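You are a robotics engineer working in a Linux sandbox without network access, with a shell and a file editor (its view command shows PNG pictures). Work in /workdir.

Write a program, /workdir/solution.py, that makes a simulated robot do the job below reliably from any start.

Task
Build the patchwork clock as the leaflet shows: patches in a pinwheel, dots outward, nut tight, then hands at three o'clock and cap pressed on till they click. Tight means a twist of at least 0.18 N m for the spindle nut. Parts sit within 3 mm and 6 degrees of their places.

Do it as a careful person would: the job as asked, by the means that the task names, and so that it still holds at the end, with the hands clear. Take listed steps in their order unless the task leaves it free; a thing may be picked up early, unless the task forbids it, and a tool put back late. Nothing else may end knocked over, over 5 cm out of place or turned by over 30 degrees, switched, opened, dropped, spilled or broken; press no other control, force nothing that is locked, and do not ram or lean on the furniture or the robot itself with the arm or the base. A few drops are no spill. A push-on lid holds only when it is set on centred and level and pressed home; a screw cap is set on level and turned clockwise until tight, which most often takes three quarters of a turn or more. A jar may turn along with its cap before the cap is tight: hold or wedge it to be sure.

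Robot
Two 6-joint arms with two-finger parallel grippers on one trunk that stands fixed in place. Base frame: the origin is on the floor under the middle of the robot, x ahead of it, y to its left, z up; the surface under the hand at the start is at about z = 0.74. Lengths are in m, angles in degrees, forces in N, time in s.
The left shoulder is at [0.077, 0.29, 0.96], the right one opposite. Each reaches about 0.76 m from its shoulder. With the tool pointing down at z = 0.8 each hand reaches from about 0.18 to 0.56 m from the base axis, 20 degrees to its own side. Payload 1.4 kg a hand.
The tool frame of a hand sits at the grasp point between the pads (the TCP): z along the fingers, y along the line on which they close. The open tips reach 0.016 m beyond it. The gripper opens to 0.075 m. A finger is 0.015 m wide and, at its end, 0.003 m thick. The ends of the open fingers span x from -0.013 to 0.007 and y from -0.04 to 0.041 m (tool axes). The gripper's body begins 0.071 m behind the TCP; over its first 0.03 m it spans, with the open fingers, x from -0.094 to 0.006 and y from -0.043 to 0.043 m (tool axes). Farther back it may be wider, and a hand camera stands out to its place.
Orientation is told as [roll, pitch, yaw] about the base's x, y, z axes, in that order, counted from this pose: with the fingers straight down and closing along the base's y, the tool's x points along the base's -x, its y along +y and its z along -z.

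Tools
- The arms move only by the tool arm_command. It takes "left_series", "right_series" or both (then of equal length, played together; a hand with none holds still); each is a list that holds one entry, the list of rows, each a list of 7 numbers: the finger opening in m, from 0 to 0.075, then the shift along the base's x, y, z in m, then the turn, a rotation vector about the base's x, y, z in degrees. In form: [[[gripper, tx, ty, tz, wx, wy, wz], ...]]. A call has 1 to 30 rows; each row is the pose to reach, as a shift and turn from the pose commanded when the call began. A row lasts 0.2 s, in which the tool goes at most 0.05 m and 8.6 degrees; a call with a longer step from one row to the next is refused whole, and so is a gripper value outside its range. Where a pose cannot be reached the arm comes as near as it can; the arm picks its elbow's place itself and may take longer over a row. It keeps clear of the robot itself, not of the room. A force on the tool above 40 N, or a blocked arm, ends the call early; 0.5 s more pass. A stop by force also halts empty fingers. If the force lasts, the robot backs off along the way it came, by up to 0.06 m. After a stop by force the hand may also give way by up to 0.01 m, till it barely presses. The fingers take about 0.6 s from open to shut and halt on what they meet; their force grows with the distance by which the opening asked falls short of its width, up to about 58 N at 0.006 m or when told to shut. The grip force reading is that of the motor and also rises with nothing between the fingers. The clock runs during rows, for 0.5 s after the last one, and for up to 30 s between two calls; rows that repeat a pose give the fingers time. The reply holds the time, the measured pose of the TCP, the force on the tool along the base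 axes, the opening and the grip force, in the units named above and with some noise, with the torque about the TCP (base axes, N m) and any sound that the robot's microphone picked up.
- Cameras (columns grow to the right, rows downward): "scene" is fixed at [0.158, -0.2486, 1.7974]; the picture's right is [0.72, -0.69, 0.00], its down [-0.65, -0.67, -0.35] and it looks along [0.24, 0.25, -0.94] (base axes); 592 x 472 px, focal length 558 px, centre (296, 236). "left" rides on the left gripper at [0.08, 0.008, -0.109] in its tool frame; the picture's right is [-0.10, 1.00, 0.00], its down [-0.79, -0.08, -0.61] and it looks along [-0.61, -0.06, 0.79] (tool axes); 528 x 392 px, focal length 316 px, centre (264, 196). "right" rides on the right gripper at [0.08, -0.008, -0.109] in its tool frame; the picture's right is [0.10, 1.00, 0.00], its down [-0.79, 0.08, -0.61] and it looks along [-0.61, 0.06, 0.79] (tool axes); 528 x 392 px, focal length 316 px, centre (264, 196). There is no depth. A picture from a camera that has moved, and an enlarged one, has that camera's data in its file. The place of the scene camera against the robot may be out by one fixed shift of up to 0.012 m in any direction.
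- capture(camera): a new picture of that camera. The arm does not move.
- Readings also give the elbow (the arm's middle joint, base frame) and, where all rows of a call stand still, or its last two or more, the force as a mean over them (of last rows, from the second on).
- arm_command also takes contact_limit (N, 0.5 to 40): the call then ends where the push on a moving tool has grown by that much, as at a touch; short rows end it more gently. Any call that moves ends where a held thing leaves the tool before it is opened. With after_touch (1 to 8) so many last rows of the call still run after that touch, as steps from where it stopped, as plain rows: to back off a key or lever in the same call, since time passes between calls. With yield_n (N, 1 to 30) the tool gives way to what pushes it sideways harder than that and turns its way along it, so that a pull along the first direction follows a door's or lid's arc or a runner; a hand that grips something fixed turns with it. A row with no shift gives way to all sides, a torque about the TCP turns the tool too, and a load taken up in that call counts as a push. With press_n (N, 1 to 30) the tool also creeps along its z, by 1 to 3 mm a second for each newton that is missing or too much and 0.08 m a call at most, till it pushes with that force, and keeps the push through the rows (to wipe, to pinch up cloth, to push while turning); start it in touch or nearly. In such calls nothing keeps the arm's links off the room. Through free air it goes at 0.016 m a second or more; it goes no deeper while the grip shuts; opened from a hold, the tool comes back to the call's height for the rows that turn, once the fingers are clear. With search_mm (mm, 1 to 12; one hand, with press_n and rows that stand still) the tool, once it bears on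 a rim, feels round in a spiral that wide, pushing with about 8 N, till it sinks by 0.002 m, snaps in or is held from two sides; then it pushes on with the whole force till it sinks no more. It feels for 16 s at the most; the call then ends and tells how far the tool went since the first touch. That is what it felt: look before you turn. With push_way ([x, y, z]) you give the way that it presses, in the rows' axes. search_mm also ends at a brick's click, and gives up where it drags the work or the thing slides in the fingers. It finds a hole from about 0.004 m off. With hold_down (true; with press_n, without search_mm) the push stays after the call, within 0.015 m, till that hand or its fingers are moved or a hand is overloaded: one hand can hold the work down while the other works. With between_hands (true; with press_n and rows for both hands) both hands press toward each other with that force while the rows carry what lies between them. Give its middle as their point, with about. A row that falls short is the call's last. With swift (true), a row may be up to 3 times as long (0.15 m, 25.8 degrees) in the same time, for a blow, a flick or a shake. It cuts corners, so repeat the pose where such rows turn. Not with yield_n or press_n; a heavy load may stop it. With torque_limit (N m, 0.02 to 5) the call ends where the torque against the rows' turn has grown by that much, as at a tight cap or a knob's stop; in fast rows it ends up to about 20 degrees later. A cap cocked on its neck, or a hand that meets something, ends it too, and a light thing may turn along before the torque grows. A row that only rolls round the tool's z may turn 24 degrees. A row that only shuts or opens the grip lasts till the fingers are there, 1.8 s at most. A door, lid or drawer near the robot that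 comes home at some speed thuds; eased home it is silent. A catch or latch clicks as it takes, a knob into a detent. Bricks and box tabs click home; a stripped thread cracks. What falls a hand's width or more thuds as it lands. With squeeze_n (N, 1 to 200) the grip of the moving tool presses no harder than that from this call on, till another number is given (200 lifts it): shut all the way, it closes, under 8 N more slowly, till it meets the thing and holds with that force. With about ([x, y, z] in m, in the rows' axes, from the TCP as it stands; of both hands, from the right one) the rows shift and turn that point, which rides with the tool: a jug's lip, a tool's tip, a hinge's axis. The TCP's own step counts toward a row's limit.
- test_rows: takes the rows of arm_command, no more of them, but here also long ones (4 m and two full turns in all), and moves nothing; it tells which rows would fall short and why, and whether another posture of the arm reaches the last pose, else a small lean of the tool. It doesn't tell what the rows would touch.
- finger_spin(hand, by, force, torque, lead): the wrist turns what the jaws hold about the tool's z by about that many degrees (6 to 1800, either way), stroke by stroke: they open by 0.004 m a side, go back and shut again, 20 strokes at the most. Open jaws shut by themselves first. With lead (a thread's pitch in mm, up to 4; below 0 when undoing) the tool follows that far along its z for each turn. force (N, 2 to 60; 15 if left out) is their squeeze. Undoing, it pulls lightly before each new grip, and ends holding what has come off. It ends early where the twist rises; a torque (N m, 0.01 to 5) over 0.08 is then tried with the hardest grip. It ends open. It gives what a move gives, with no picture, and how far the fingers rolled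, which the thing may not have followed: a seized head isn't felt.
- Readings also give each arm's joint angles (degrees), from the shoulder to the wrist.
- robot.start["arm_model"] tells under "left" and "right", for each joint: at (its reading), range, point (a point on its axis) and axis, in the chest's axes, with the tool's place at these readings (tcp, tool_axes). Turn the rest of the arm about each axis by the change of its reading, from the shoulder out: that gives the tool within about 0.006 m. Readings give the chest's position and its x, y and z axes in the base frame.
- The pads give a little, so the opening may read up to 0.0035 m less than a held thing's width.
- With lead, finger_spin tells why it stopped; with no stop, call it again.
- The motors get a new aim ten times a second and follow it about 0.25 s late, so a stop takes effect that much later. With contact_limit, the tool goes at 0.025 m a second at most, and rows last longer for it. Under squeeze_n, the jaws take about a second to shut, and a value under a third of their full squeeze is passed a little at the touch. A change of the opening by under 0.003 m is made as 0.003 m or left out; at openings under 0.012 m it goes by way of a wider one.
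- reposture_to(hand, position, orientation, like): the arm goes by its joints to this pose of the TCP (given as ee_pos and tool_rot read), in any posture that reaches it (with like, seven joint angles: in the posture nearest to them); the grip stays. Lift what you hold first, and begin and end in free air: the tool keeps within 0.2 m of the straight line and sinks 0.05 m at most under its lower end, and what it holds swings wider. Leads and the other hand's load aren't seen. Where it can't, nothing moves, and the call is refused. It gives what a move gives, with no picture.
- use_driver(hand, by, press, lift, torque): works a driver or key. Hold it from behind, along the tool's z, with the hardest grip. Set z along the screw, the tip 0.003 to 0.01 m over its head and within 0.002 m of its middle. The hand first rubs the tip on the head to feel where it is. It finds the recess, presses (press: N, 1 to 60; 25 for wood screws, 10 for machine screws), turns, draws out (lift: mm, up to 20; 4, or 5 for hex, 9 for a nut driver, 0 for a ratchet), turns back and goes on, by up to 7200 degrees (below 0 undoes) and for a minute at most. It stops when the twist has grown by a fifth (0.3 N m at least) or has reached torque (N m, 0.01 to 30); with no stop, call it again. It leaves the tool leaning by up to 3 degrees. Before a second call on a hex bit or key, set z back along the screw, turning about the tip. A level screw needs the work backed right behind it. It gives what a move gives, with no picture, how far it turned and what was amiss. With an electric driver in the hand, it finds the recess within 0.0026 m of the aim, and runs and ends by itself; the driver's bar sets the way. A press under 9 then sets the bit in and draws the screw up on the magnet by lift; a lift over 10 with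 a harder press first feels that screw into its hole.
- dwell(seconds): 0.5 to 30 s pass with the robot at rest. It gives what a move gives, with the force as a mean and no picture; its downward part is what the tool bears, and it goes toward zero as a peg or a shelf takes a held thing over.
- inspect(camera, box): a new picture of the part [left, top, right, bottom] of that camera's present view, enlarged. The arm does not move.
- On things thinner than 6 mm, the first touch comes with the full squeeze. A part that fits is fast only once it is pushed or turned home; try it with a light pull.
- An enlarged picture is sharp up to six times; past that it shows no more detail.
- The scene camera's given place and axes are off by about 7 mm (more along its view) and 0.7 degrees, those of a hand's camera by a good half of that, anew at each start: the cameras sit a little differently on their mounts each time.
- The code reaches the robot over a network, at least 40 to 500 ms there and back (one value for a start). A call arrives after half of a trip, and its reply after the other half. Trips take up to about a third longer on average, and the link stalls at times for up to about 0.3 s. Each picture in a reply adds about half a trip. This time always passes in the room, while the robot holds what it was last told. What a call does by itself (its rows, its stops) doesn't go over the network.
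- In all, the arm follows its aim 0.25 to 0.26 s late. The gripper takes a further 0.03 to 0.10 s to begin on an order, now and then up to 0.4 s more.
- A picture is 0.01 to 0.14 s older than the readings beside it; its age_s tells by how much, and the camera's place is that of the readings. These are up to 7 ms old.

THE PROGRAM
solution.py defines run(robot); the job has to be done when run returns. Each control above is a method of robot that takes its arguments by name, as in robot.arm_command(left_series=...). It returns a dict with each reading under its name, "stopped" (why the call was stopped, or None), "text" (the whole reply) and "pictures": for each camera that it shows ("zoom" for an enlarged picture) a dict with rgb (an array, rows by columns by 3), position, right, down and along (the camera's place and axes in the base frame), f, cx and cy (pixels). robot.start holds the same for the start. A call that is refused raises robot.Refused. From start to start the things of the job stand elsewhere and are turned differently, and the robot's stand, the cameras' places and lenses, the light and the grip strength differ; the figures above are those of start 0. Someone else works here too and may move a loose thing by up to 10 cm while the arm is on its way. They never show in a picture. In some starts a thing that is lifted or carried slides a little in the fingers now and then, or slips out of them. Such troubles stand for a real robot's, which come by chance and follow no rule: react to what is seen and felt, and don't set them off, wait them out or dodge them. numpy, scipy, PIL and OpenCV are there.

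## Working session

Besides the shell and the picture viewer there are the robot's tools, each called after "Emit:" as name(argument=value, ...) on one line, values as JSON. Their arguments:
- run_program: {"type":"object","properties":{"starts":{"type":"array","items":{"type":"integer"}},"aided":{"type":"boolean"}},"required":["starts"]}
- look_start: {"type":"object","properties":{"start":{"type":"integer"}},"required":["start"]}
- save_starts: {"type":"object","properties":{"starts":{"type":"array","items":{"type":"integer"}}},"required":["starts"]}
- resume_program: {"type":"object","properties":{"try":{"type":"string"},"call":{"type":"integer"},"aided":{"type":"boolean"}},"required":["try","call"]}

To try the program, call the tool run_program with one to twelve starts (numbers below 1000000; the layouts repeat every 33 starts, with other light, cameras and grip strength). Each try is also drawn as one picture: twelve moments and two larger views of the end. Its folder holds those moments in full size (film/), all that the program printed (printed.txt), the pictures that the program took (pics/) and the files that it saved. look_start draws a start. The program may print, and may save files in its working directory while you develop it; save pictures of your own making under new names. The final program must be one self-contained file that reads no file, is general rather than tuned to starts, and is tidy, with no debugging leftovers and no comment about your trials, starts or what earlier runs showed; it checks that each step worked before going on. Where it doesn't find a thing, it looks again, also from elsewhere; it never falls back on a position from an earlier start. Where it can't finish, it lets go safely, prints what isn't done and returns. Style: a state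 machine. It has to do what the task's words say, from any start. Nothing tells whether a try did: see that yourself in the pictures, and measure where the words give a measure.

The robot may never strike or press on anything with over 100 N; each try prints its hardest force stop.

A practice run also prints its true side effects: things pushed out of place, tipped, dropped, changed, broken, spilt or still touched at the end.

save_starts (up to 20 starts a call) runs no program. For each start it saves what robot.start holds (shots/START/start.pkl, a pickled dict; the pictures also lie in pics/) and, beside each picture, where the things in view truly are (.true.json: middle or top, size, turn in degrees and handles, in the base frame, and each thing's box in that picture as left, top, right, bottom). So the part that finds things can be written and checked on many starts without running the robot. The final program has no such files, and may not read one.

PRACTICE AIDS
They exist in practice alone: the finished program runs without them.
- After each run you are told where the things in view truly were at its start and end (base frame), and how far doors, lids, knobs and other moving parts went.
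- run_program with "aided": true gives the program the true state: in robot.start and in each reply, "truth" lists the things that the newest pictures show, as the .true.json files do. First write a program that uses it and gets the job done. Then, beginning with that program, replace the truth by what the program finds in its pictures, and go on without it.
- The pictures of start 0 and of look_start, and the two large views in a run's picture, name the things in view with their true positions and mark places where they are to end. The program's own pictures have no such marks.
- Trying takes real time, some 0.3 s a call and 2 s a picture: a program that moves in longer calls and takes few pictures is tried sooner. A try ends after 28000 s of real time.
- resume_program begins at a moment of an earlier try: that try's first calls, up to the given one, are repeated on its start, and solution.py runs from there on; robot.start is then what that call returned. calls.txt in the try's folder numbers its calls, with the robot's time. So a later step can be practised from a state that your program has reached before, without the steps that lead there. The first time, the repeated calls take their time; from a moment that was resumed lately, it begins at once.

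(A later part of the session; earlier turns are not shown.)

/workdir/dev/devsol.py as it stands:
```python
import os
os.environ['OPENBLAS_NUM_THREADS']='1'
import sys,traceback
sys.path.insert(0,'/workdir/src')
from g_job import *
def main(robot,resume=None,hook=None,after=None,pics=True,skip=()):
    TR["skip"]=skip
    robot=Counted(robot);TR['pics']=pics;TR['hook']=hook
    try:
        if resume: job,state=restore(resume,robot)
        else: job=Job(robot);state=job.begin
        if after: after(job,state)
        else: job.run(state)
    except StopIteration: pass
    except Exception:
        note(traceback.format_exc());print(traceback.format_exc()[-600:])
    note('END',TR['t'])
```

```bash
cd /workdir && cat src/e_world.py; cat dev/nutx.py
```

```text
from d_arm import *  #DEV


# ---------------------------------------------------------------- the parts and the bench

FASTENED = ("nut", "hand", "cap")


class Part:
    """A part, where it is (None while that is unknown) and how it is gripped and seated."""

    def __init__(self, kind, name, shape, seats, tips, hole=0.0, symmetry=360):
        self.kind, self.name, self.shape = kind, name, shape
        self.seats = seats          # poses in the clock's frame, any of which will do
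        self.tips = tips            # height of the fingertips over its origin
        self.symmetry = symmetry    # the turn after which it looks the same; 0 if it is round
        self.on_spindle = hole > 0
        # The heights over its seat at which it can catch on the way down, each with the play it has there.
        self.ledges = [(top - seats[0][2, 3], hole - radius) for top, radius in SPINDLE_STEPS
                       if 0 < hole - radius < (5 if top == SPINDLE_TOP else 2.5)] or [(6.0, 0.4)]
        self.body = shape.pieces[-1].corners
        self.hub = self.body.mean(0)
        self.foot = shape.corners[:, 2].min()
        self.T = self.seat = self.last_seen = None
        self.fastened, self.attempts, self.relays, self.failed_grasps = False, 0, 0, []

    def above(self, seat, height=None):
        """A pose on the way down to a seat; without a height, one that is clear of the spindle."""
        if height is None:
            height = SPINDLE_TOP + 16 - seat[2, 3] - self.foot
        return shifted(seat, height * Z + unit(seat[:3, 3] * (1, 1, 0)) * np.clip(height / 2 - 5, 0, 8))

    def next_ledge(self, height):
        return next((ledge for ledge in self.ledges if ledge[0] < height + 1.6), self.ledges[-1])

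    def sits(self, T, seat):
        """Whether a pose in the clock's frame is that of a seat."""
        error = np.abs(step_between(seat, self.turned_like(T, seat)))
        tilt = 12 if self.on_spindle else 3
        return (error < (2, 2, 1.5, tilt, tilt, 3.5)).all() and (self.fastened or self.kind not in FASTENED)

    def across(self, way):
        """The direction in the part's frame that fingers which close roughly one way come to lie along."""
        if self.kind in FASTENED and abs(way[2]) < 0.8:
            return unit(way * (1, 1, 0))
        return np.sign(way) * (np.abs(way) == np.abs(way).max())

    def lose(self):
        if self.T is not None:
            self.last_seen = self.T[:3, 3]
        self.T = self.seat = None

    def resting_rotations(self, tumbled):
        if tumbled:
            leans = [rx(90), rx(180)]
            if self.symmetry == 360:
                leans += [rx(-90), rx(135), rx(-135), ry(90), ry(-90), ry(18), ry(-18), rx(18), rx(-18)]
        elif self.kind == "hand":
            leans = [rx(a) for a in (0, 40, -40, 90, -90, 180)] + [ry(20), ry(-25)]
        else:
            leans = [rx(a) for a in ((0, 43, -43) if self.kind == "strip" else (0,))]
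        return [rz(yaw) @ lean for lean in leans for yaw in range(0, 360 if tumbled else self.symmetry or 1, 10)]

    def turned_like(self, T, other):
        """Of the poses that look the same as T, the one nearest to another."""
        yaw = yaw_of(inv(T) @ other)
        return T @ pose(rz(yaw - wrap(yaw, self.symmetry) if self.symmetry else yaw))

    def upright(self, T):
        """The square and the nut are alike on both faces; a round part is taken to lean along its x."""
        if self.kind in ("square", "nut") and T[2, 2] < 0:
            T = T @ pose(rx(180), 2 * self.shape.middle)
        return T if self.symmetry else T @ pose(rz(math.atan2(T[2, 1], T[2, 0]) / DEG))


def parts_in_order():
    def seats(x, y, z, yaws):
        return [pose(rz(yaw), rz(yaw) @ (x, y, z)) for yaw in yaws]

    quarters, all_round = range(0, 360, 90), range(0, 360, 15)
    return [
        Part("square", "centre square", square_shape(), seats(0, 0, 0, quarters), 6, 5.65, 90),
        *[Part("strip", f"strip {i + 1}", strip_shape(), seats(PITCH, 0, 0, quarters), 1.5) for i in range(4)],
        *[Part("patch", f"{colour} patch", patch_shape(colour), seats(PITCH, PITCH, 0, [-90 * i]), 9.5)
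          for i, colour in enumerate(("red", "teal", "yellow", "blue"))],
        Part("nut", "nut", nut_shape(), seats(0, 0, 18, all_round), 2, 5.44, 0),
        Part("hand", "hour hand", hand_shape(8.95, 3.88, 32.3, 6.37, 45.85), seats(0, 0, 29, [-90]), 1.5, 3.84),
        Part("hand", "minute hand", hand_shape(7.95, 2.85, 48, 3.9, 67.8), seats(0, 0, 39, [0]), 1.5, 2.86),
        Part("cap", "cap", cap_shape(), seats(0, 0, 49, all_round), 1.5, 1.85, 0),
    ]


class Slab:
    """A level board or bar on which parts lie."""

    def __init__(self, T, half):
        self.T, self.half = T, np.array(half, float)
        across = [np.linspace(-half, half, int(half / 2) + 1) for half in self.half]
        self.skin = apply(T, at_height(np.array(list(itertools.product(*across))), 0))

    def level(self, points, margin):
        inside = (np.abs(apply(inv(self.T), points)[:, :2]) < self.half + margin).all(1)
        return np.where(inside, self.T[2, 3], TABLE)


class Bench:
    """What is known of the things on the table."""

    CELLS = np.mgrid[150:750:2.0, -550:600:2.0, TABLE + 6:TABLE + 7].T[0].swapaxes(0, 1)
    TAB = at_height(np.array(list(itertools.product((97, 101), (-10, -7, 7, 10)))), -7)

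    def __init__(self):
        self.parts, self.clock_shape = parts_in_order(), clock_shape()
        self.clock, self.clock_lost, self.tab_votes = None, True, np.zeros(4)
        self.slabs, self.board_edges = [], np.zeros((2, *self.CELLS.shape[:2]), np.float32)

    def pose_of(self, part):
        return part.T if part.seat is None else self.clock @ part.seat

    def bodies(self, but=None):
        things = [(part.shape, self.pose_of(part)) for part in self.parts] + [(self.clock_shape, self.clock)]
        return [(shape, T) for shape, T in things if T is not None and shape is not but]

    def hulls(self, but, near, radius=150):
        return [hull for shape, T in self.bodies(but) if norm(T[:3, 3] - near) < radius for hull in shape.hulls(T)]

    def obstacles(self, but=None):
        return np.vstack([apply(T, shape.skin) for shape, T in self.bodies(but)] + [slab.skin for slab in self.slabs])

    def level(self, points, margin=0.0):
        return np.max([np.full(len(points), TABLE)] + [slab.level(points, margin) for slab in self.slabs], axis=0)

    def over_clock(self, point, margin=0.0):
        return np.abs(apply(inv(self.clock), point)[:2]).max() < 82 + margin

    def near_leaflet(self, points):
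        """The leaflet leans back behind the parts board."""
        return (points[:, 0] > self.slabs[1].T[0, 3] + 200 + 0.25 * (points[:, 2] - TABLE)).any()

    def free_seats(self, part):
        taken = [other.seat for other in self.parts if other.seat is not None and other.kind == part.kind == "strip"]
        return [seat for seat in part.seats if all(norm(seat[:3, 3] - T[:3, 3]) > 10 for T in taken)]

    def note_seated(self, part, T):
        """Records a part as seated if its pose in the clock's frame is that of a free seat."""
        for seat in self.free_seats(part):
            if part.sits(T, seat):
                part.T, part.seat = None, seat
        return part.seat is not None

    def threaded(self, part, T):
        """Whether the spindle goes through the part at a pose."""
        x, y, z = apply(inv(self.clock), T[:3, 3])
        return part.on_spindle and math.hypot(x, y) < 7 and z < SPINDLE_TOP - 1

    # The clock

    def track_clock(self, view, slack=5.0):
        """Fits the clock near where it is thought to be."""
        view = view.behind(self.hulls(self.clock_shape, self.clock[:3, 3]))
        fit = Fit(view, self.clock_shape, inv(view.camera) @ self.clock, slack, (slack, 1.0))
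        show("clock", fit)  #DEV
        if fit.score < 0.55 or fit.share_seen < 0.06:
            return None
        self.clock = levelled(fit.in_room)
        return fit

    def find_clock(self, view):
        """Looks for the clock anywhere in a view."""
        fit = clock_fit(view, self.clock_shape)
        if fit:
            quarters = round(((0 if self.clock is None else yaw_of(self.clock)) - yaw_of(fit.in_room)) / 90)
            fit.T = fit.T @ pose(rz(90 * quarters))
            self.clock, self.clock_lost = levelled(fit.in_room), False
        show("find clock", *[fit] if fit else [], view=view)  #DEV
        return fit

    def note_tab(self, fit):
        for quarter in range(4):
            points = apply(fit.in_room @ pose(rz(90 * quarter)), self.TAB)
            self.tab_votes[quarter] += (fit.view.shows(points) * (fit.view.colour_at("red", points) - 0.4)).mean()

    # The boards

    def note_boards(self, view):
        cells = self.CELLS.reshape(-1, 3)
        image = sample(view.image, view.project(apply(inv(view.camera), self.CELLS))) + 10
        rays = unit(apply(inv(view.camera), cells))
        clock = self.clock_shape.pieces[-1].moved(inv(view.camera) @ self.clock)
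        seen = (view.shows(cells) & np.isinf(clock.entry(rays, 3))).reshape(image.shape[:2])
        seen = cv2.erode(seen.astype(np.uint8), np.ones((5, 5), np.uint8))
        self.board_edges += edge_field(np.log(image[..., 0]) - 0.7 * np.log(image[..., 2]), seen, 0.02), seen

    def map_boards(self):
        """The patch board lies left of the clock; the parts board, with a bar along its near side, right of it."""
        field = cv2.GaussianBlur(self.board_edges[0] / (self.board_edges[1] + 0.5), (0, 0), 0.8)
        middles, self.slabs = self.CELLS[80:-80, 80:-80], []
        for half, side in ((100, 1), (115, -1)):
            found = []
            for yaw in range(-20, 21):
                outline = rectangle(half, half) @ rz(yaw)[:2, :2].T / 2 + 80
                drawn = cv2.fillConvexPoly(np.zeros((161, 161), np.float32),
                                           np.rint(outline[:, ::-1] * 8).astype(np.int32), 1, shift=3)
                match = cv2.matchTemplate(field, drawn, cv2.TM_CCORR)
                match *= (middles[..., 1] - self.clock[1, 3]) * side > 80
                found.append((match.max(), yaw, tuple(middles.reshape(-1, 3)[match.argmax()])))
            _, yaw, middle = max(found)
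            self.slabs.append(Slab(pose(rz(yaw), middle), (half, half)))
            note("board", max(found)[0], yaw, np.array(middle))  #DEV
        self.slabs.append(Slab(self.slabs[1].T @ pose(p=(-95, 0, 7)), (11, 101)))

    # The loose parts

    def scan(self, arm, wanted=None):
        """Checks the things that an arm's camera shows, and looks there for the missing ones."""
        view = arm.look()
        eye = view.camera[:3, 3]
        if view.shows(apply(self.clock, RIM_DOTS)).sum() >= 4 and angle(eye - self.clock[:3, 3], Z) < 62:
            if not self.track_clock(view):
                self.find_clock(view)
        for part in self.parts:
            if part.T is not None and view.shows(apply(part.T, part.shape.corners)).all():
                behind = view.behind(self.hulls(part.shape, part.T[:3, 3]))
                fit = followed(behind, part.shape, part.T, 12)
                if fit.score < 0.4 and fit.share_seen > 0.8 and angle(eye - part.T[:3, 3], Z) < 65:
                    note("lost", part.name, fit.score)  #DEV
                    part.lose()
        for colour in dict.fromkeys(part.shape.colour for part in self.missing()):
            tumbled = wanted is not None and wanted.shape.colour == colour
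            area = np.prod(np.ptp(self.missing(colour)[0].shape.corners, axis=0)[:2])
            places = spots(view, colour, TABLE + 14, 0.07 * area, 2.5 * area)
            for place in [place for place in places if on_bench(place) and not self.explained(view, place, colour)][:6]:
                raised = eye + (place - eye) * (CLOCK_FLOOR + 22 - eye[2]) / (place[2] - eye[2])
                for spot in [raised] * int(self.over_clock(raised, 10)) + [place]:
                    if self.missing(colour) and not self.explained(view, spot, colour):
                        self.identify(arm, spot, self.missing(colour), tumbled)
        show("scan", view=view)  #DEV
        return view

    def close_look(self, arm, part, T, slack, spread=(4, 4)):
        """Fits a part near a pose in an enlarged picture."""
        view = arm.zoom(apply(T, part.shape.corners), 6 + slack).behind(self.hulls(part.shape, T[:3, 3]))
        fit = followed(view, part.shape, T, slack, spread)
        if fit.score < 0.55 or slack > 2:
            fit = polished(fit)
        show(part.name, fit)  #DEV
        return fit

    def recheck_round(self, arm, part, sighted):
        """Maps a part and its neighbours anew; the shift that they have in common is the arm's own error."""
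        seen = {part: sighted}
        for other in self.parts:
            if other is not part and other.T is not None:
                T = shifted(other.T, (sighted - part.T)[:3, 3])
                corners = apply(T, other.shape.corners)
                if norm(corners - sighted[:3, 3], axis=1).min() < 60 and arm.shows(corners).mean() > 0.7:
                    fit = self.close_look(arm, other, T, 5)
                    if fit.score > 0.55:
                        seen[other] = other.turned_like(fit.in_room, T)
                    elif fit.score < 0.3 and fit.share_seen > 0.7:
                        note("lost near", other.name, fit.score)  #DEV
                        other.lose()
        drift = np.median([(T - each.T)[:3, 3] for each, T in seen.items()], axis=0)
        for each, T in seen.items():
            each.T = self.rested(each, shifted(T, -drift))

    def missing(self, colour=None):
        return [part for part in self.parts if self.pose_of(part) is None and colour in (None, part.shape.colour)]

    def explained(self, view, place, colour):
        """Whether a spot of colour belongs to a thing that is known already."""
        hulls = [Hull(apply(T, shape.corners)) for shape, T in self.bodies(self.clock_shape)
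                 if shape.colour == colour or not self.over_clock(T[:3, 3])]
        hulls += self.clock_shape.hulls(self.clock)[:3]
        into_camera = inv(view.camera)
        ray = unit(apply(into_camera, place))[None]
        return np.isfinite(first_hit([hull.moved(into_camera) for hull in hulls], ray, 2))[0]

    def identify(self, arm, place, candidates, tumbled):
        """Takes a close look at a place and records the candidate that lies there, if any."""
        view = arm.zoom(place[None], 0.75 * max(part.shape.span for part in candidates) + 6)
        found = []
        for part in {part.shape.span: part for part in reversed(candidates)}.values():
            behind = view.behind(self.hulls(part.shape, place))
            for lean in {False, tumbled}:
                starts = guesses(view, part.shape, place, part.resting_rotations(lean))
                fits = [Fit(behind, part.shape, T, 3) for T in starts[:8 if lean or part.kind == "hand" else 3]]
                fit = max(fits, key=by_score)
                if fit.score > 0.3:
                    fit = polished(fit)
                    height = apply(fit.in_room, part.shape.corners)[:, 2].min() - TABLE
                    highest = 75 if self.over_clock(fit.in_room[:3, 3], 10) else 22
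                    note("identify", part.name, lean, fit.score, fit.share_seen, height, fit.in_room[:3, 3], tilt_of(fit.in_room))  #DEV
                    if fit.share_seen > 0.7 and -14 < height < highest:
                        found.append((fit.score - 0.05 * lean, fit, part))
        score, fit, part = max(found, key=lambda entry: entry[0], default=(0, None, None))
        show("identify " + candidates[0].name, *[fit] if fit else [], view=view)  #DEV
        if score > 0.5:
            part.T = self.rested(part, part.upright(fit.in_room))

    def rested(self, part, T):
        """A seen pose, moved up or down until the part rests on what is under it."""
        if tilt_of(T) < (10 if part.kind == "cap" else 4):
            T = pose(turn_onto(T[:3, 2], Z) @ T[:3, :3], T[:3, 3])
        if not self.slabs or self.over_clock(T[:3, 3], 10):
            return T
        points = apply(T, part.shape.skin)
        rises = [(self.level(points, margin) - points[:, 2]).max() for margin in (-5, 5)]
        return shifted(T, Z * np.clip(np.clip(0, *rises), -7, 14))
from devsol import *
def tru(job,tag,cam=None):
    if cam: job.robot.capture(camera=cam)
    T=TR['truth']
    note(tag,*[f"{k[:9]} {np.array(t['centre'])*1000} y{t['yaw']} t{t['tilt']} {np.array(t['foot_top_z'])*1000}" for k,t in T.items() if k in('clock board','centre square','spindle nut')])
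def around(T,p,a,lift=0): return pose(p=p+lift*Z)@pose(rz(a))@pose(p=-p)@T
def stroke(job,F=4,end=-105,pace=6.5):
    arm=job.arm;tool=arm.tool;p=apply(tool@job.held,job.part.hub)
    path=[]
    for a in np.arange(1,60)*-pace:
        q=arm.joints_for(around(tool,p,a,a/360*1.5))
        if q is None or q[5]<end or q[2]<28: break
        path.append(q)
    path=np.array(path);steps=np.diff(path,axis=0,prepend=[arm.q])
    aims=[]
    for q,s in zip(path,steps):
        lead=jacobian(arm.side,q+arm.offsets,p).T@np.r_[np.array([0,0,-F])/1000/DEG,0,0,0]/STIFFNESS
        aims.append(q+arm.drag(s)+lead)
    q0=arm.q
    arm.play(aims+[aims[-1]]*2)
    note('stroke',len(path)*pace,'q',arm.q,'lag',arm.aim-arm.q,'F',arm.force,'T',arm.torque,'w',arm.width,'dp',apply(arm.tool@job.held,job.part.hub)-p)
    arm.play([arm.q])
def regrip(job,pitch=14,start=100,squeeze=15):
    arm,part=job.arm,job.part
    nut=arm.tool@job.held;p=nut[:3,3]
    arm.open_to(50);job.held=None
    arm.line_to(shifted(arm.tool,8*Z),6,False)
    az0=yaw_of(arm.tool@pose(DOWN));path=[]
    for a in np.arange(1,60)*6.5:
        q=arm.joints_for(pose(p=p+8*Z)@grasp_pose(part,az0+a,pitch))
        if q is None or q[5]>start or q[2]<28: break
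        path.append(q);az=az0+a
    arm.glide(path)
    grasp=grasp_pose(part,az,pitch);S={'T':pose(p=p),'slack':8}
    def measure():
        fit=job.bench.close_look(arm,part,S['T'],S['slack'],(S['slack'],2));S['slack']=2
        note('   nut',fit.score,fit.in_room[:3,3],tilt_of(fit.in_room))
        if fit.score>.35: S['T']=part.turned_like(fit.in_room,np.eye(4))
        return job.tip_error(pose(p=apply(S['T'],part.hub)-part.hub)@grasp)
    job.steer(measure,(1.2,1.5,0.9,2.5,2.5,6))
    job.held=inv(arm.tool)@S['T'];job.held[1,3]=0
    arm.grip(squeeze)
def steps(job,F,n,da):
    arm=job.arm;tool=arm.tool;p=apply(tool@job.held,job.part.hub);last=arm.q
    for a in np.arange(1,n+1)*-da:
        q=arm.joints_for(around(tool,p,a))
        lead=jacobian(arm.side,q+arm.offsets,p).T@np.r_[np.array([0,0,-F])/1000/DEG,0,0,0]/STIFFNESS
        arm.play([q+arm.drag(q-last)+lead]*3);last=q
        arm.look();T=TR['truth']
        note('step',float(a),'tool',float(yaw_of(arm.tool@inv(tool))),'nut',T['spindle nut']['yaw'],'clock',T['clock board']['yaw'],T['clock board']['tilt'],'lag',arm.aim-arm.q,'F',arm.force,'T',arm.torque,'w',arm.width,'dp',apply(arm.tool@job.held,job.part.hub)-p)
    arm.play([arm.q])
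```

```bash
cd /workdir && cat src/f_plan.py; cat src/trace_dev.py; cat dev/devsol.py; cat solution.py; ls runs | tail -20
```

```text
from e_world import *  #DEV


# ---------------------------------------------------------------- planning

HOVER = 32.0
RELAY_COST = 3.0
PITCHES = (-42, -30, -20, -10, 0, 6, 12, 18, 24, 30, 36, 42)
TUMBLED = 52.0
TRUNK_FRONT, TRUNK_TOP = 165.0, 960.0
FINGER_Z, FINGER_REAR, FINGER_THICKNESS = np.array(FINGER_SECTIONS)[::-1].T


def gripper_corners(opening):
    half = [(x, opening / 2 + y, z) for z, rear, thick in FINGER_SECTIONS
            for x in (rear, FINGER_FRONT) for y in (0, thick)]
    half = np.array(half + [(6, 48, -57), (-94, 48, -57), (99, 32, -94), (113, 32, -114)])
    return np.r_[half, half * (1, -1, 1)]


def clearance(T, narrowest, widest, points):
    """How far the gripper stays from some points while its fingers move between two openings."""
    x, y, z = apply(inv(T), points).T
    y = np.abs(y)
    finger = np.max([x - FINGER_FRONT, 0.75 * (np.interp(z, FINGER_Z, FINGER_REAR) - x), narrowest / 2 - y,
                     y - widest / 2 - np.interp(z, FINGER_Z, FINGER_THICKNESS), z - FINGER_Z[-1]], axis=0)
    palm = np.max([np.abs(x + 44) - 53, y - 51, z + 54], axis=0)
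    camera = np.max([np.abs(x - 56) - 60, y - 36, z + 88], axis=0)
    return np.min([finger, palm, camera], initial=50)


OUTER_CORNERS = gripper_corners(50)


def strain(arm, T):
    """The cost of a tool pose for its nearness to the ends of the joints' ranges and to the trunk."""
    q = arm.joints_for(T)
    if q is None or T[1, 3] * arm.side < -230:
        return math.inf
    cost = 2.5 * np.exp(-np.minimum(q - LOWEST, HIGHEST - q) / (5, 5, 8, 4, 5, 5)).sum()
    if T[0, 3] < 380:
        corners = apply(forward(arm.side, q), OUTER_CORNERS)
        gap = np.maximum(corners[:, 0] - TRUNK_FRONT, corners[:, 2] - TRUNK_TOP).min()
        cost += 4 * math.exp(-gap / 10) if gap > -10 else math.inf
    return cost


def grasp_pose(part, azimuth, pitch, along=0.0):
    """The tool in the part's frame; the azimuth is the way that the camera faces."""
    R = ry(-pitch) @ DOWN
    lowest = min((R @ (x, 0, FINGER_Z[-1]))[2] for x in (FINGER_FRONT, FINGER_REAR[-1]))
    pad = R @ (0.5 + max(pitch, 0) / 12, 0, 12)
    return pose(rz(azimuth)) @ pose(R, (along - pad[0], 0, part.tips - lowest))


def width_across(part, grasp):
    return np.ptp(part.body @ grasp[:3, 1])


@dataclass
class Choice:
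    """An arm, a pose (its meaning is the planner's), the opening that has room there, and a cost."""
    cost: float = math.inf
    arm: Arm = None
    T: np.ndarray = None
    opening: float = WIDE_OPEN


def cheapest(choices):
    return min([Choice(), *choices], key=lambda choice: choice.cost)


class Planner:
    """Weighs the ways to take one part and to put it somewhere."""

    def __init__(self, bench, arms, part):
        self.bench, self.arms, self.part = bench, arms, part
        self.points = bench.obstacles(part.shape)
        self._near = {}

    def room(self, T, width, rise):
        """The cost of a tool pose and of the way to it for their nearness to things, and the best opening."""
        key = tuple(np.rint(T[:2, 3] / 40))
        if key not in self._near:
            self._near[key] = self.points[norm(self.points[:, :2] - np.multiply(key, 40), axis=1) < 140]
        points, found = self._near[key], []
        corners = apply(T, gripper_corners(width + 10))
        if corners[:, 2].min() < TABLE - 0.5 or self.bench.near_leaflet(corners):
            return math.inf, 0
        points = points[points[:, 2] > corners[:, 2].min() - 0.5]
        for spare, penalty in ((8, 0), (5, 0.3), (3, 1.0)):
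            opening = min(width + 2 * spare, WIDE_OPEN)
            gap = min(clearance(shifted(T, rise * share), width, opening, points) for share in (0, 0.35))
            found.append((penalty + 4 * math.exp(-gap / 1.5) if gap > -1.5 else math.inf, opening))
            if gap > 4:
                break
        return min(found)

    def grasps(self, any_way=False):
        """Grasps with their costs; any_way adds those that are only fit for moving the part about."""
        part = self.part
        azimuths = {"square": range(0, 360, 90), "patch": range(0, 360, 90),
                    "strip": range(0, 360, 90 if any_way else 180),
                    "hand": (0, 12, -12, 25, -25, 180, 168, 192, 155, 205)}.get(part.kind, range(0, 360, 15))
        for azimuth, pitch in itertools.product(azimuths, PITCHES):
            for along in (0, -10) if part.kind in ("strip", "patch") and not any_way else (0,):
                grasp = grasp_pose(part, azimuth, pitch, along)
                yield ((pitch - 6) / 26) ** 2 if any_way else self.unfitness(grasp) - along / 25, grasp

    def unfitness(self, grasp):
        """The cost of seating a part with a grasp that gives the camera a poor view of it."""
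        pitch = math.atan2(-grasp[2, 0], -grasp[2, 2]) / DEG
        askew = abs(math.asin(np.clip(grasp[0, 1], -1, 1))) / DEG
        if self.part.kind == "strip" and askew > 30:
            return math.inf
        return ((pitch - 6) / 14) ** 2 + (self.part.kind == "hand") * (askew / 35) ** 2

    def taking(self, arm, T, grasp):
        """The best way to close on the part at a pose; the choice's pose is the tool's in the part's frame."""
        tool, width, found = T @ grasp, width_across(self.part, grasp), []
        slope = math.asin(tool[2, 1]) / DEG
        pivot = pose(p=apply(tool, 12 * Z))
        for roll, lift in [(0, 0)] if tilt_of(T) < 1 else itertools.product((0, slope / 2, slope), (0, 2.5)):
            rolled = pivot @ pose(turn(unit(np.cross(Z, tool[:3, 1])) * roll), lift * Z) @ inv(pivot) @ tool
            rise = way_out(rolled)
            cost = (roll / 12) ** 2 + lift / 4 + (angle(rolled[:3, 2], -Z) / 50) ** 2 + strain(arm, rolled)
            if cost < math.inf and strain(arm, shifted(rolled, rise)) < math.inf:
                crowding, opening = self.room(rolled, width + 9 * abs(roll) * DEG, rise)
                found.append(Choice(cost + crowding, arm, inv(T) @ rolled, opening))
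        return cheapest(found)

    def seating(self, arm, grasp):
        """The best seat for the part when it is held so; the choice's pose is the seat."""
        width, found = width_across(self.part, grasp), []
        for seat in self.bench.free_seats(self.part):
            tool = self.bench.clock @ seat @ grasp
            cost = strain(arm, self.bench.clock @ self.part.above(seat) @ grasp)
            if cost < math.inf:
                found.append((max(cost, strain(arm, tool)), seat, tool))
        best = Choice()
        for cost, seat, tool in sorted(found, key=lambda entry: entry[0]):
            if cost + 0.05 < best.cost:
                crowding, opening = self.room(tool, width, 30 * Z)
                best = cheapest([best, Choice(cost + crowding, arm, seat, opening)])
        return best

    @cached_property
    def seatable(self):
        """Each arm and grasp with which the part could be seated, with its cost."""
        found, known = [], {}
        for arm, (cost, grasp) in itertools.product(self.arms, self.grasps()):
            key = (arm.name, round(grasp[2, 0], 3)) if self.part.symmetry < 360 else len(known)
            if key not in known:
                known[key] = self.seating(arm, grasp).cost
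            found.append((cost + known[key], arm, grasp))
        return sorted((entry for entry in found if entry[0] < math.inf), key=lambda entry: entry[0])

    def direct(self, T, limit=math.inf):
        """The best way to take the part from a pose straight to its seat."""
        best = Choice()
        for cost, arm, grasp in self.seatable:
            if cost + 0.1 < min(best.cost, limit):
                choice = self.taking(arm, T, grasp)
                best = cheapest([best, replace(choice, cost=choice.cost + cost + self.shunned(arm, grasp))])
        return best

    def shunned(self, arm, grasp):
        return sum(1.5 for name, failed in self.part.failed_grasps
                   if name == arm.name and norm(step_between(failed, grasp)[3:]) < 20)

    @cached_property
    def free_places(self):
        """Level places with room round them, those that are easiest for both arms first."""
        cells = np.array(list(itertools.product(range(280, 500, 20), range(-200, 320, 20), [TABLE])), float)
        things = self.points[self.points[:, 2] > TABLE + 6.5]
        gaps = cKDTree(things[:, :2]).query(cells[:, :2])[0] - norm(self.part.shape.corners[:, :2], axis=1).max()
        levels = np.array([self.bench.level(cells, margin) for margin in (-28, 28)])
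        cells[:, 2] = levels[0]
        costs = np.hypot(cells[:, 0] - 60, np.abs(cells[:, 1]) + 300) / 40 + 6 * np.exp(-gaps / 20)
        places = []
        for i in np.argsort(costs):
            if gaps[i] > 10 and levels[0, i] == levels[1, i] and not self.bench.over_clock(cells[i]):
                if len(places) < 3 and all(norm(cells[i] - place) > 65 for place in places):
                    places.append(cells[i])
        return places

    @cached_property
    def stages(self):
        """Poses on the table from which the part could go straight to its seat, with the cost of that."""
        poses = [pose(rz(yaw), place - self.part.foot * Z) for place in self.free_places
                 for yaw in range(0, self.part.symmetry or 1, 30)]
        found = [(self.direct(T).cost, T) for T in poses]
        return sorted(((cost, T @ pose(rz(yaw))) for cost, T in found if cost < math.inf
                       for yaw in range(0, 360, self.part.symmetry or 30)), key=lambda entry: entry[0])

    def staging(self, arm, grasp):
        """The best place to set the part down when it is held so; the choice's pose is the part's."""
        best, lowest = Choice(), apply(grasp, gripper_corners(width_across(self.part, grasp) + 10))[:, 2].min()
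        for cost, T in self.stages:
            tool = T @ grasp
            tool[2, 3] += max(0, TABLE + 1 - T[2, 3] - lowest)
            cost += strain(arm, tool)
            if cost + 0.1 < best.cost and strain(arm, shifted(tool, way_out(tool))) < math.inf:
                crowding, opening = self.room(tool, width_across(self.part, grasp), way_out(tool))
                best = cheapest([best, Choice(cost + crowding, arm, T, opening)])
        return best

    def righting(self, arm, grasp):
        """The best way to let go of the part so that it falls toward upright; the choice's pose is the part's."""
        width, leans = width_across(self.part, grasp), []
        load, gripper = apply(inv(grasp), self.part.shape.corners), gripper_corners(width + 12)
        for pitch, roll in itertools.product(range(-48, 49, 8), range(-56, 57, 8)):
            R = ry(-pitch) @ rx(roll) @ DOWN
            fall = max(0, (load @ R[2]).min() - (gripper @ R[2]).min() + 1)
            tilt = tilt_of(self.part.upright(pose(R) @ inv(grasp)))
            leans.append((tilt / 8 + fall / 3 + abs(pitch) / 100, R, fall - (load @ R[2]).min()))
        best = Choice()
        for cost, R, height in sorted(leans, key=lambda entry: entry[0])[:40]:
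            for place, yaw in itertools.product(self.free_places, range(0, 360, 30)) if cost + 0.5 < best.cost else ():
                tool = pose(rz(yaw) @ R, place + height * Z - rz(yaw) @ R @ load.mean(0) * (1, 1, 0))
                effort = strain(arm, tool) + strain(arm, shifted(tool, way_out(tool)))
                if cost + effort < best.cost:
                    crowding, opening = self.room(tool, width, way_out(tool))
                    best = cheapest([best, Choice(cost + effort + crowding, arm, tool @ inv(grasp), opening)])
        return best

    def tumbled_grasp(self):
        """The grasp with which a part that lies on its side or back can be turned farthest toward upright."""
        part, found = self.part, []
        up = max((sign * axis for axis in (X, Y, Z) for sign in (1, -1)), key=lambda axis: part.T[2, :3] @ axis)
        depth = np.ptp(part.body @ up) / 2
        lying = pose(turn_onto(Z, up), part.hub - up * (min(depth - 2, 6) + part.tips))
        for arm, azimuth, pitch in itertools.product(self.arms, range(0, 360, 90), (-42, -25, 0, 15, 30, 42)):
            grasp = lying @ grasp_pose(part, azimuth, pitch)
            choice = Choice() if part.kind == "hand" and abs(grasp[0, 1]) > 0.5 else self.taking(arm, part.T, grasp)
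            if choice.arm:
                choice.cost += self.righting(arm, grasp).cost + self.shunned(arm, grasp)
                found.append(choice)
        return cheapest(found)

    def first_grasp(self):
        """The grasp that begins the best way to the seat, straight or by a stage on the table."""
        if tilt_of(self.part.T) > TUMBLED:
            return self.tumbled_grasp()
        if self.bench.threaded(self.part, self.part.T):
            return self.direct(self.part.T)
        best = self.direct(self.part.T)
        if self.seatable and best.cost > self.seatable[0][0] + RELAY_COST * (1 + self.part.relays):
            takings = []
            for arm, (cost, grasp) in itertools.product(self.arms, self.grasps(True)):
                choice = self.taking(arm, self.part.T, grasp)
                cost += choice.cost + self.shunned(arm, grasp) + RELAY_COST * (1 + self.part.relays)
                takings.append((replace(choice, cost=cost), grasp))
            for choice, grasp in sorted(takings, key=lambda entry: entry[0].cost):
                if self.stages and choice.cost + self.stages[0][0] + 0.2 < best.cost:
                    best = cheapest([best, replace(choice, cost=choice.cost + self.staging(choice.arm, grasp).cost)])
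        return best


def way_out(tool):
    """The step from a grasp to the pose from which it is approached."""
    return HOVER * unit(Z - 2 * tool[:3, 2])


def viewpoint(arm, target, distance, swing=0.0, roll=0.0, pitch=0.0):
    """Joint angles at which an arm's camera sees a point above its fingertips, leaning out as far as it must."""
    heading = math.atan2(target[1] - 300 * arm.side, target[0] - 60) / DEG
    sight = arm.mount[:3, :3] @ unit(np.array([0, -0.25, 1]))
    for ease, lean in itertools.product((1, 0.6, 0), (0, 6, -6, 12, -12, 18, -20, 24, 30, 36)):
        R = rz(heading + ease * swing) @ ry(-pitch - lean) @ rx(ease * roll) @ DOWN
        T = pose(R, target - R @ (arm.mount[:3, 3] + distance * sight))
        T[2, 3] = max(T[2, 3], CLOCK_FLOOR + SPINDLE_TOP + 55)
        q = arm.joints_for(T)
        if q is not None and T[1, 3] * arm.side > -180 and 200 < T[0, 3] < 570 and strain(arm, T) < 4:
            return q
    return None
import numpy as np, cv2, os, time, pickle
np.set_printoptions(precision=2,suppress=True,linewidth=250)
TR={'f':None,'calls':0,'t':0,'n':0,'truth':{},'skip':()}
KEYS=set(['stopped','text','time_s','chest position','chest axes','pictures','arm_model','truth']+[a+b for a in('left_','right_') for b in('ee_pos','tool_rot','ft_force','ft_torque','grip_width','finger_force','joint angles','elbow')])
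def note(*a):
    if TR['f'] is None: TR['f']=open('trace.txt','w',buffering=1)
    print(f"[{TR['calls']}]",*[f'{x:.2f}' if isinstance(x,float) else x for x in a],file=TR['f'])
def heard(arm,reply):
    TR['t']=reply.get('time_s')
    for k in reply:
        if k not in KEYS: KEYS.add(k);note('   KEY',k,str(reply[k])[:100])
    for l in reply['text'].split('\n'):
        if l and not l.startswith(('left_','right_','time_s','chest','left joints allow','right joints allow')): note('   TEXT',l[:400])
def show(tag,*fits,view=None):
    if not TR.get('pics'): return
    v=view or fits[0].view;im=v.rgb.copy()
    for k,f in enumerate(fits):
        e=f.edges
        for u,q,d in zip(e.pixels,e.quality,e.offset):
            im[int(round(u[1])),int(round(u[0]))]=c=(0,255,255) if q>.15 and abs(d)<1.5*f.noise else (255,0,255)
            if v.f>400: cv2.circle(im,tuple(int(x) for x in np.rint(u*8)),5,c,-1,cv2.LINE_AA,3)
    t=f"{TR['calls']} {tag} "+' '.join(f'{f.score:.2f}' for f in fits)
    cv2.putText(im,t,(3,385),0,.5,(0,0,0),3);cv2.putText(im,t,(3,385),0,.5,(255,255,255))
    os.makedirs('dbg',exist_ok=True);TR['n']+=1
    cv2.imwrite(f"dbg/{TR['calls']:04d}_{TR['n']%100:02d}_{tag.replace(' ','-')}.jpg",im[...,::-1],[cv2.IMWRITE_JPEG_QUALITY,90,cv2.IMWRITE_JPEG_SAMPLING_FACTOR,cv2.IMWRITE_JPEG_SAMPLING_FACTOR_444])
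def keep(tag,**kw):
    if not TR.get('pics'): return
    os.makedirs('keep',exist_ok=True)
    for k,v in kw.items():
        if hasattr(v,'rgb'): kw[k]=dict(rgb=v.rgb,f=v.f,cx=v.centre[0]+.5,cy=v.centre[1]+.5,camera=v.camera,gripper=[(h.corners,h.planes) for h in v.gripper],blockers=[(h.corners,h.planes) for h in v.blockers])
    pickle.dump(kw,open(f"keep/{TR['calls']:04d}_{tag.replace(' ','-')}.pkl",'wb'))
class Counted:
    def __init__(s,robot): s._r=robot;s.start=robot.start;s.Refused=robot.Refused
    def __getattr__(s,k):
        f=getattr(s._r,k)
        def g(**kw):
            TR['calls']+=1;r=f(**kw)
            for t in r.get('truth') or []: TR['truth'][t['name']]=t
            return r
        return g
class _P(pickle.Pickler):
    def persistent_id(s,o): return 'robot' if isinstance(o,Counted) else None
def checkpoint(job,state):
    note('STATE',state.__name__,'t',TR['t'],'cpu',time.process_time())
    os.makedirs('ck',exist_ok=True)
    for a in job.arms: a.first_picture['rgb']=None
    with open(f"ck/{TR['calls']:04d}_{state.__name__}.pkl",'wb') as f: _P(f).dump(job)
    for a in job.arms: a.first_picture['rgb']=np.zeros((392,528,3),np.uint8)
    if TR.get('hook'): TR['hook'](job,state)
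def restore(path,robot):
    class U(pickle.Unpickler):
        def persistent_load(s,i): return robot
    job=U(open(path,'rb')).load();n,st=os.path.basename(path)[:-4].split('_',1);TR['calls']=int(n)
    import e_world
    for a in job.arms: a.first_picture['rgb']=np.zeros((392,528,3),np.uint8)
    for p,q in zip(job.bench.parts,e_world.parts_in_order()):
        for k,v in vars(q).items():
            if k in('shape','seats','tips','entry','body','hub') or not hasattr(p,k): setattr(p,k,v)
    fresh=e_world.Bench()
    for k,v in vars(fresh).items():
        if k.endswith('shape') or not hasattr(job.bench,k): setattr(job.bench,k,v)
    if robot is not None:
        import g_job
        st0=robot.start;robot.start=pickle.load(open('/workdir/shots/0/start.pkl','rb'));j=g_job.Job(robot);robot.start=st0
        for o,n in [(job,j)]+list(zip(job.arms,j.arms)):
            for k,v in vars(n).items():
                if not hasattr(o,k): setattr(o,k,v)
    return job,getattr(job,st,None)
def dump_world(job):
    from a_geometry import yaw_of,tilt_of,apply
    for p in job.bench.parts:
        note('   ',p.name,*((apply(p.T,p.shape.middle),yaw_of(p.T),tilt_of(p.T)) if p.T is not None else ('missing',)))
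def tell_choice(job,tag,c,T):
    if c.arm is None: return note(tag,'none')
    note(tag,c.arm.name,float(c.cost),'open',float(c.opening),c.T[:3,3],*(('q',c.arm.joints_for(T@c.T),'pitch',float(np.degrees(np.arctan2(-c.T[2,0],-c.T[2,2])))) if T is not None else ()))
def moved(kind,arm,q0,what,par,free):
    with open('moves.pkl','ab') as f: pickle.dump((TR['calls'],kind,arm.name,q0,what,arm.q,par,free,arm.force,arm.torque),f)
import os
os.environ['OPENBLAS_NUM_THREADS']='1'
import sys,traceback
sys.path.insert(0,'/workdir/src')
from g_job import *
def main(robot,resume=None,hook=None,after=None,pics=True,skip=()):
    TR["skip"]=skip
    robot=Counted(robot);TR['pics']=pics;TR['hook']=hook
    try:
        if resume: job,state=restore(resume,robot)
        else: job=Job(robot);state=job.begin
        if after: after(job,state)
        else: job.run(state)
    except StopIteration: pass
    except Exception:
        note(traceback.format_exc());print(traceback.format_exc()[-600:])
    note('END',TR['t'])
import sys; sys.path.insert(0,'/workdir/dev')
from devsol import *
def after(job,state):
    b=job.bench;hh=b.parts[10];hh.T=None;hh.seat=hh.seats[0]
    for arm in job.arms:
        job.use(arm)
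        for az,pitch in itertools.product(range(0,360,60),(-20,10,40)):
            T=b.clock@pose(p=(0,0,64))@grasp_pose(hh,az,pitch,-18)
            if strain(arm,T)<3:
                job.travel(arm.joints_for(T));clock=job.see_clock()
                for tag,pts in(('whole',hh.shape.corners),('hub',np.r_[hh.body,[[0,0,27]]])):
                    v=arm.zoom(apply(clock@hh.seat,pts),3)
                    keep('hour '+tag,view=v,clock=clock)
    arm=job.arms[1]
    for part in (b.parts[9],b.parts[11],b.parts[12]):
        for az,pitch in itertools.product(range(0,360,90),(-25,5,35)):
            T=part.T@pose(p=(0,0,30))@grasp_pose(part,az,pitch,-18)
            if strain(arm,T)<3:
                job.travel(arm.joints_for(T))
                fit=b.close_look(arm,part,part.T,14,(6,6))
                fit=b.close_look(arm,part,fit.in_room,1,(6,6))
                keep(part.name,view=fit.view,T=fit.T)
def run(robot): main(robot,resume='/workdir/runs/024_start2/ck/0265_choose.pkl',after=after)
016_start0
016_start1
016_start2
016_start24
016_start6
016_start7
017_start1
018_start7
019_start1
019_start2
019_start24
020_start1
021_start1
022_start1
023_start1
024_start1
024_start2
024_start6
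024_start9
025_start2
```

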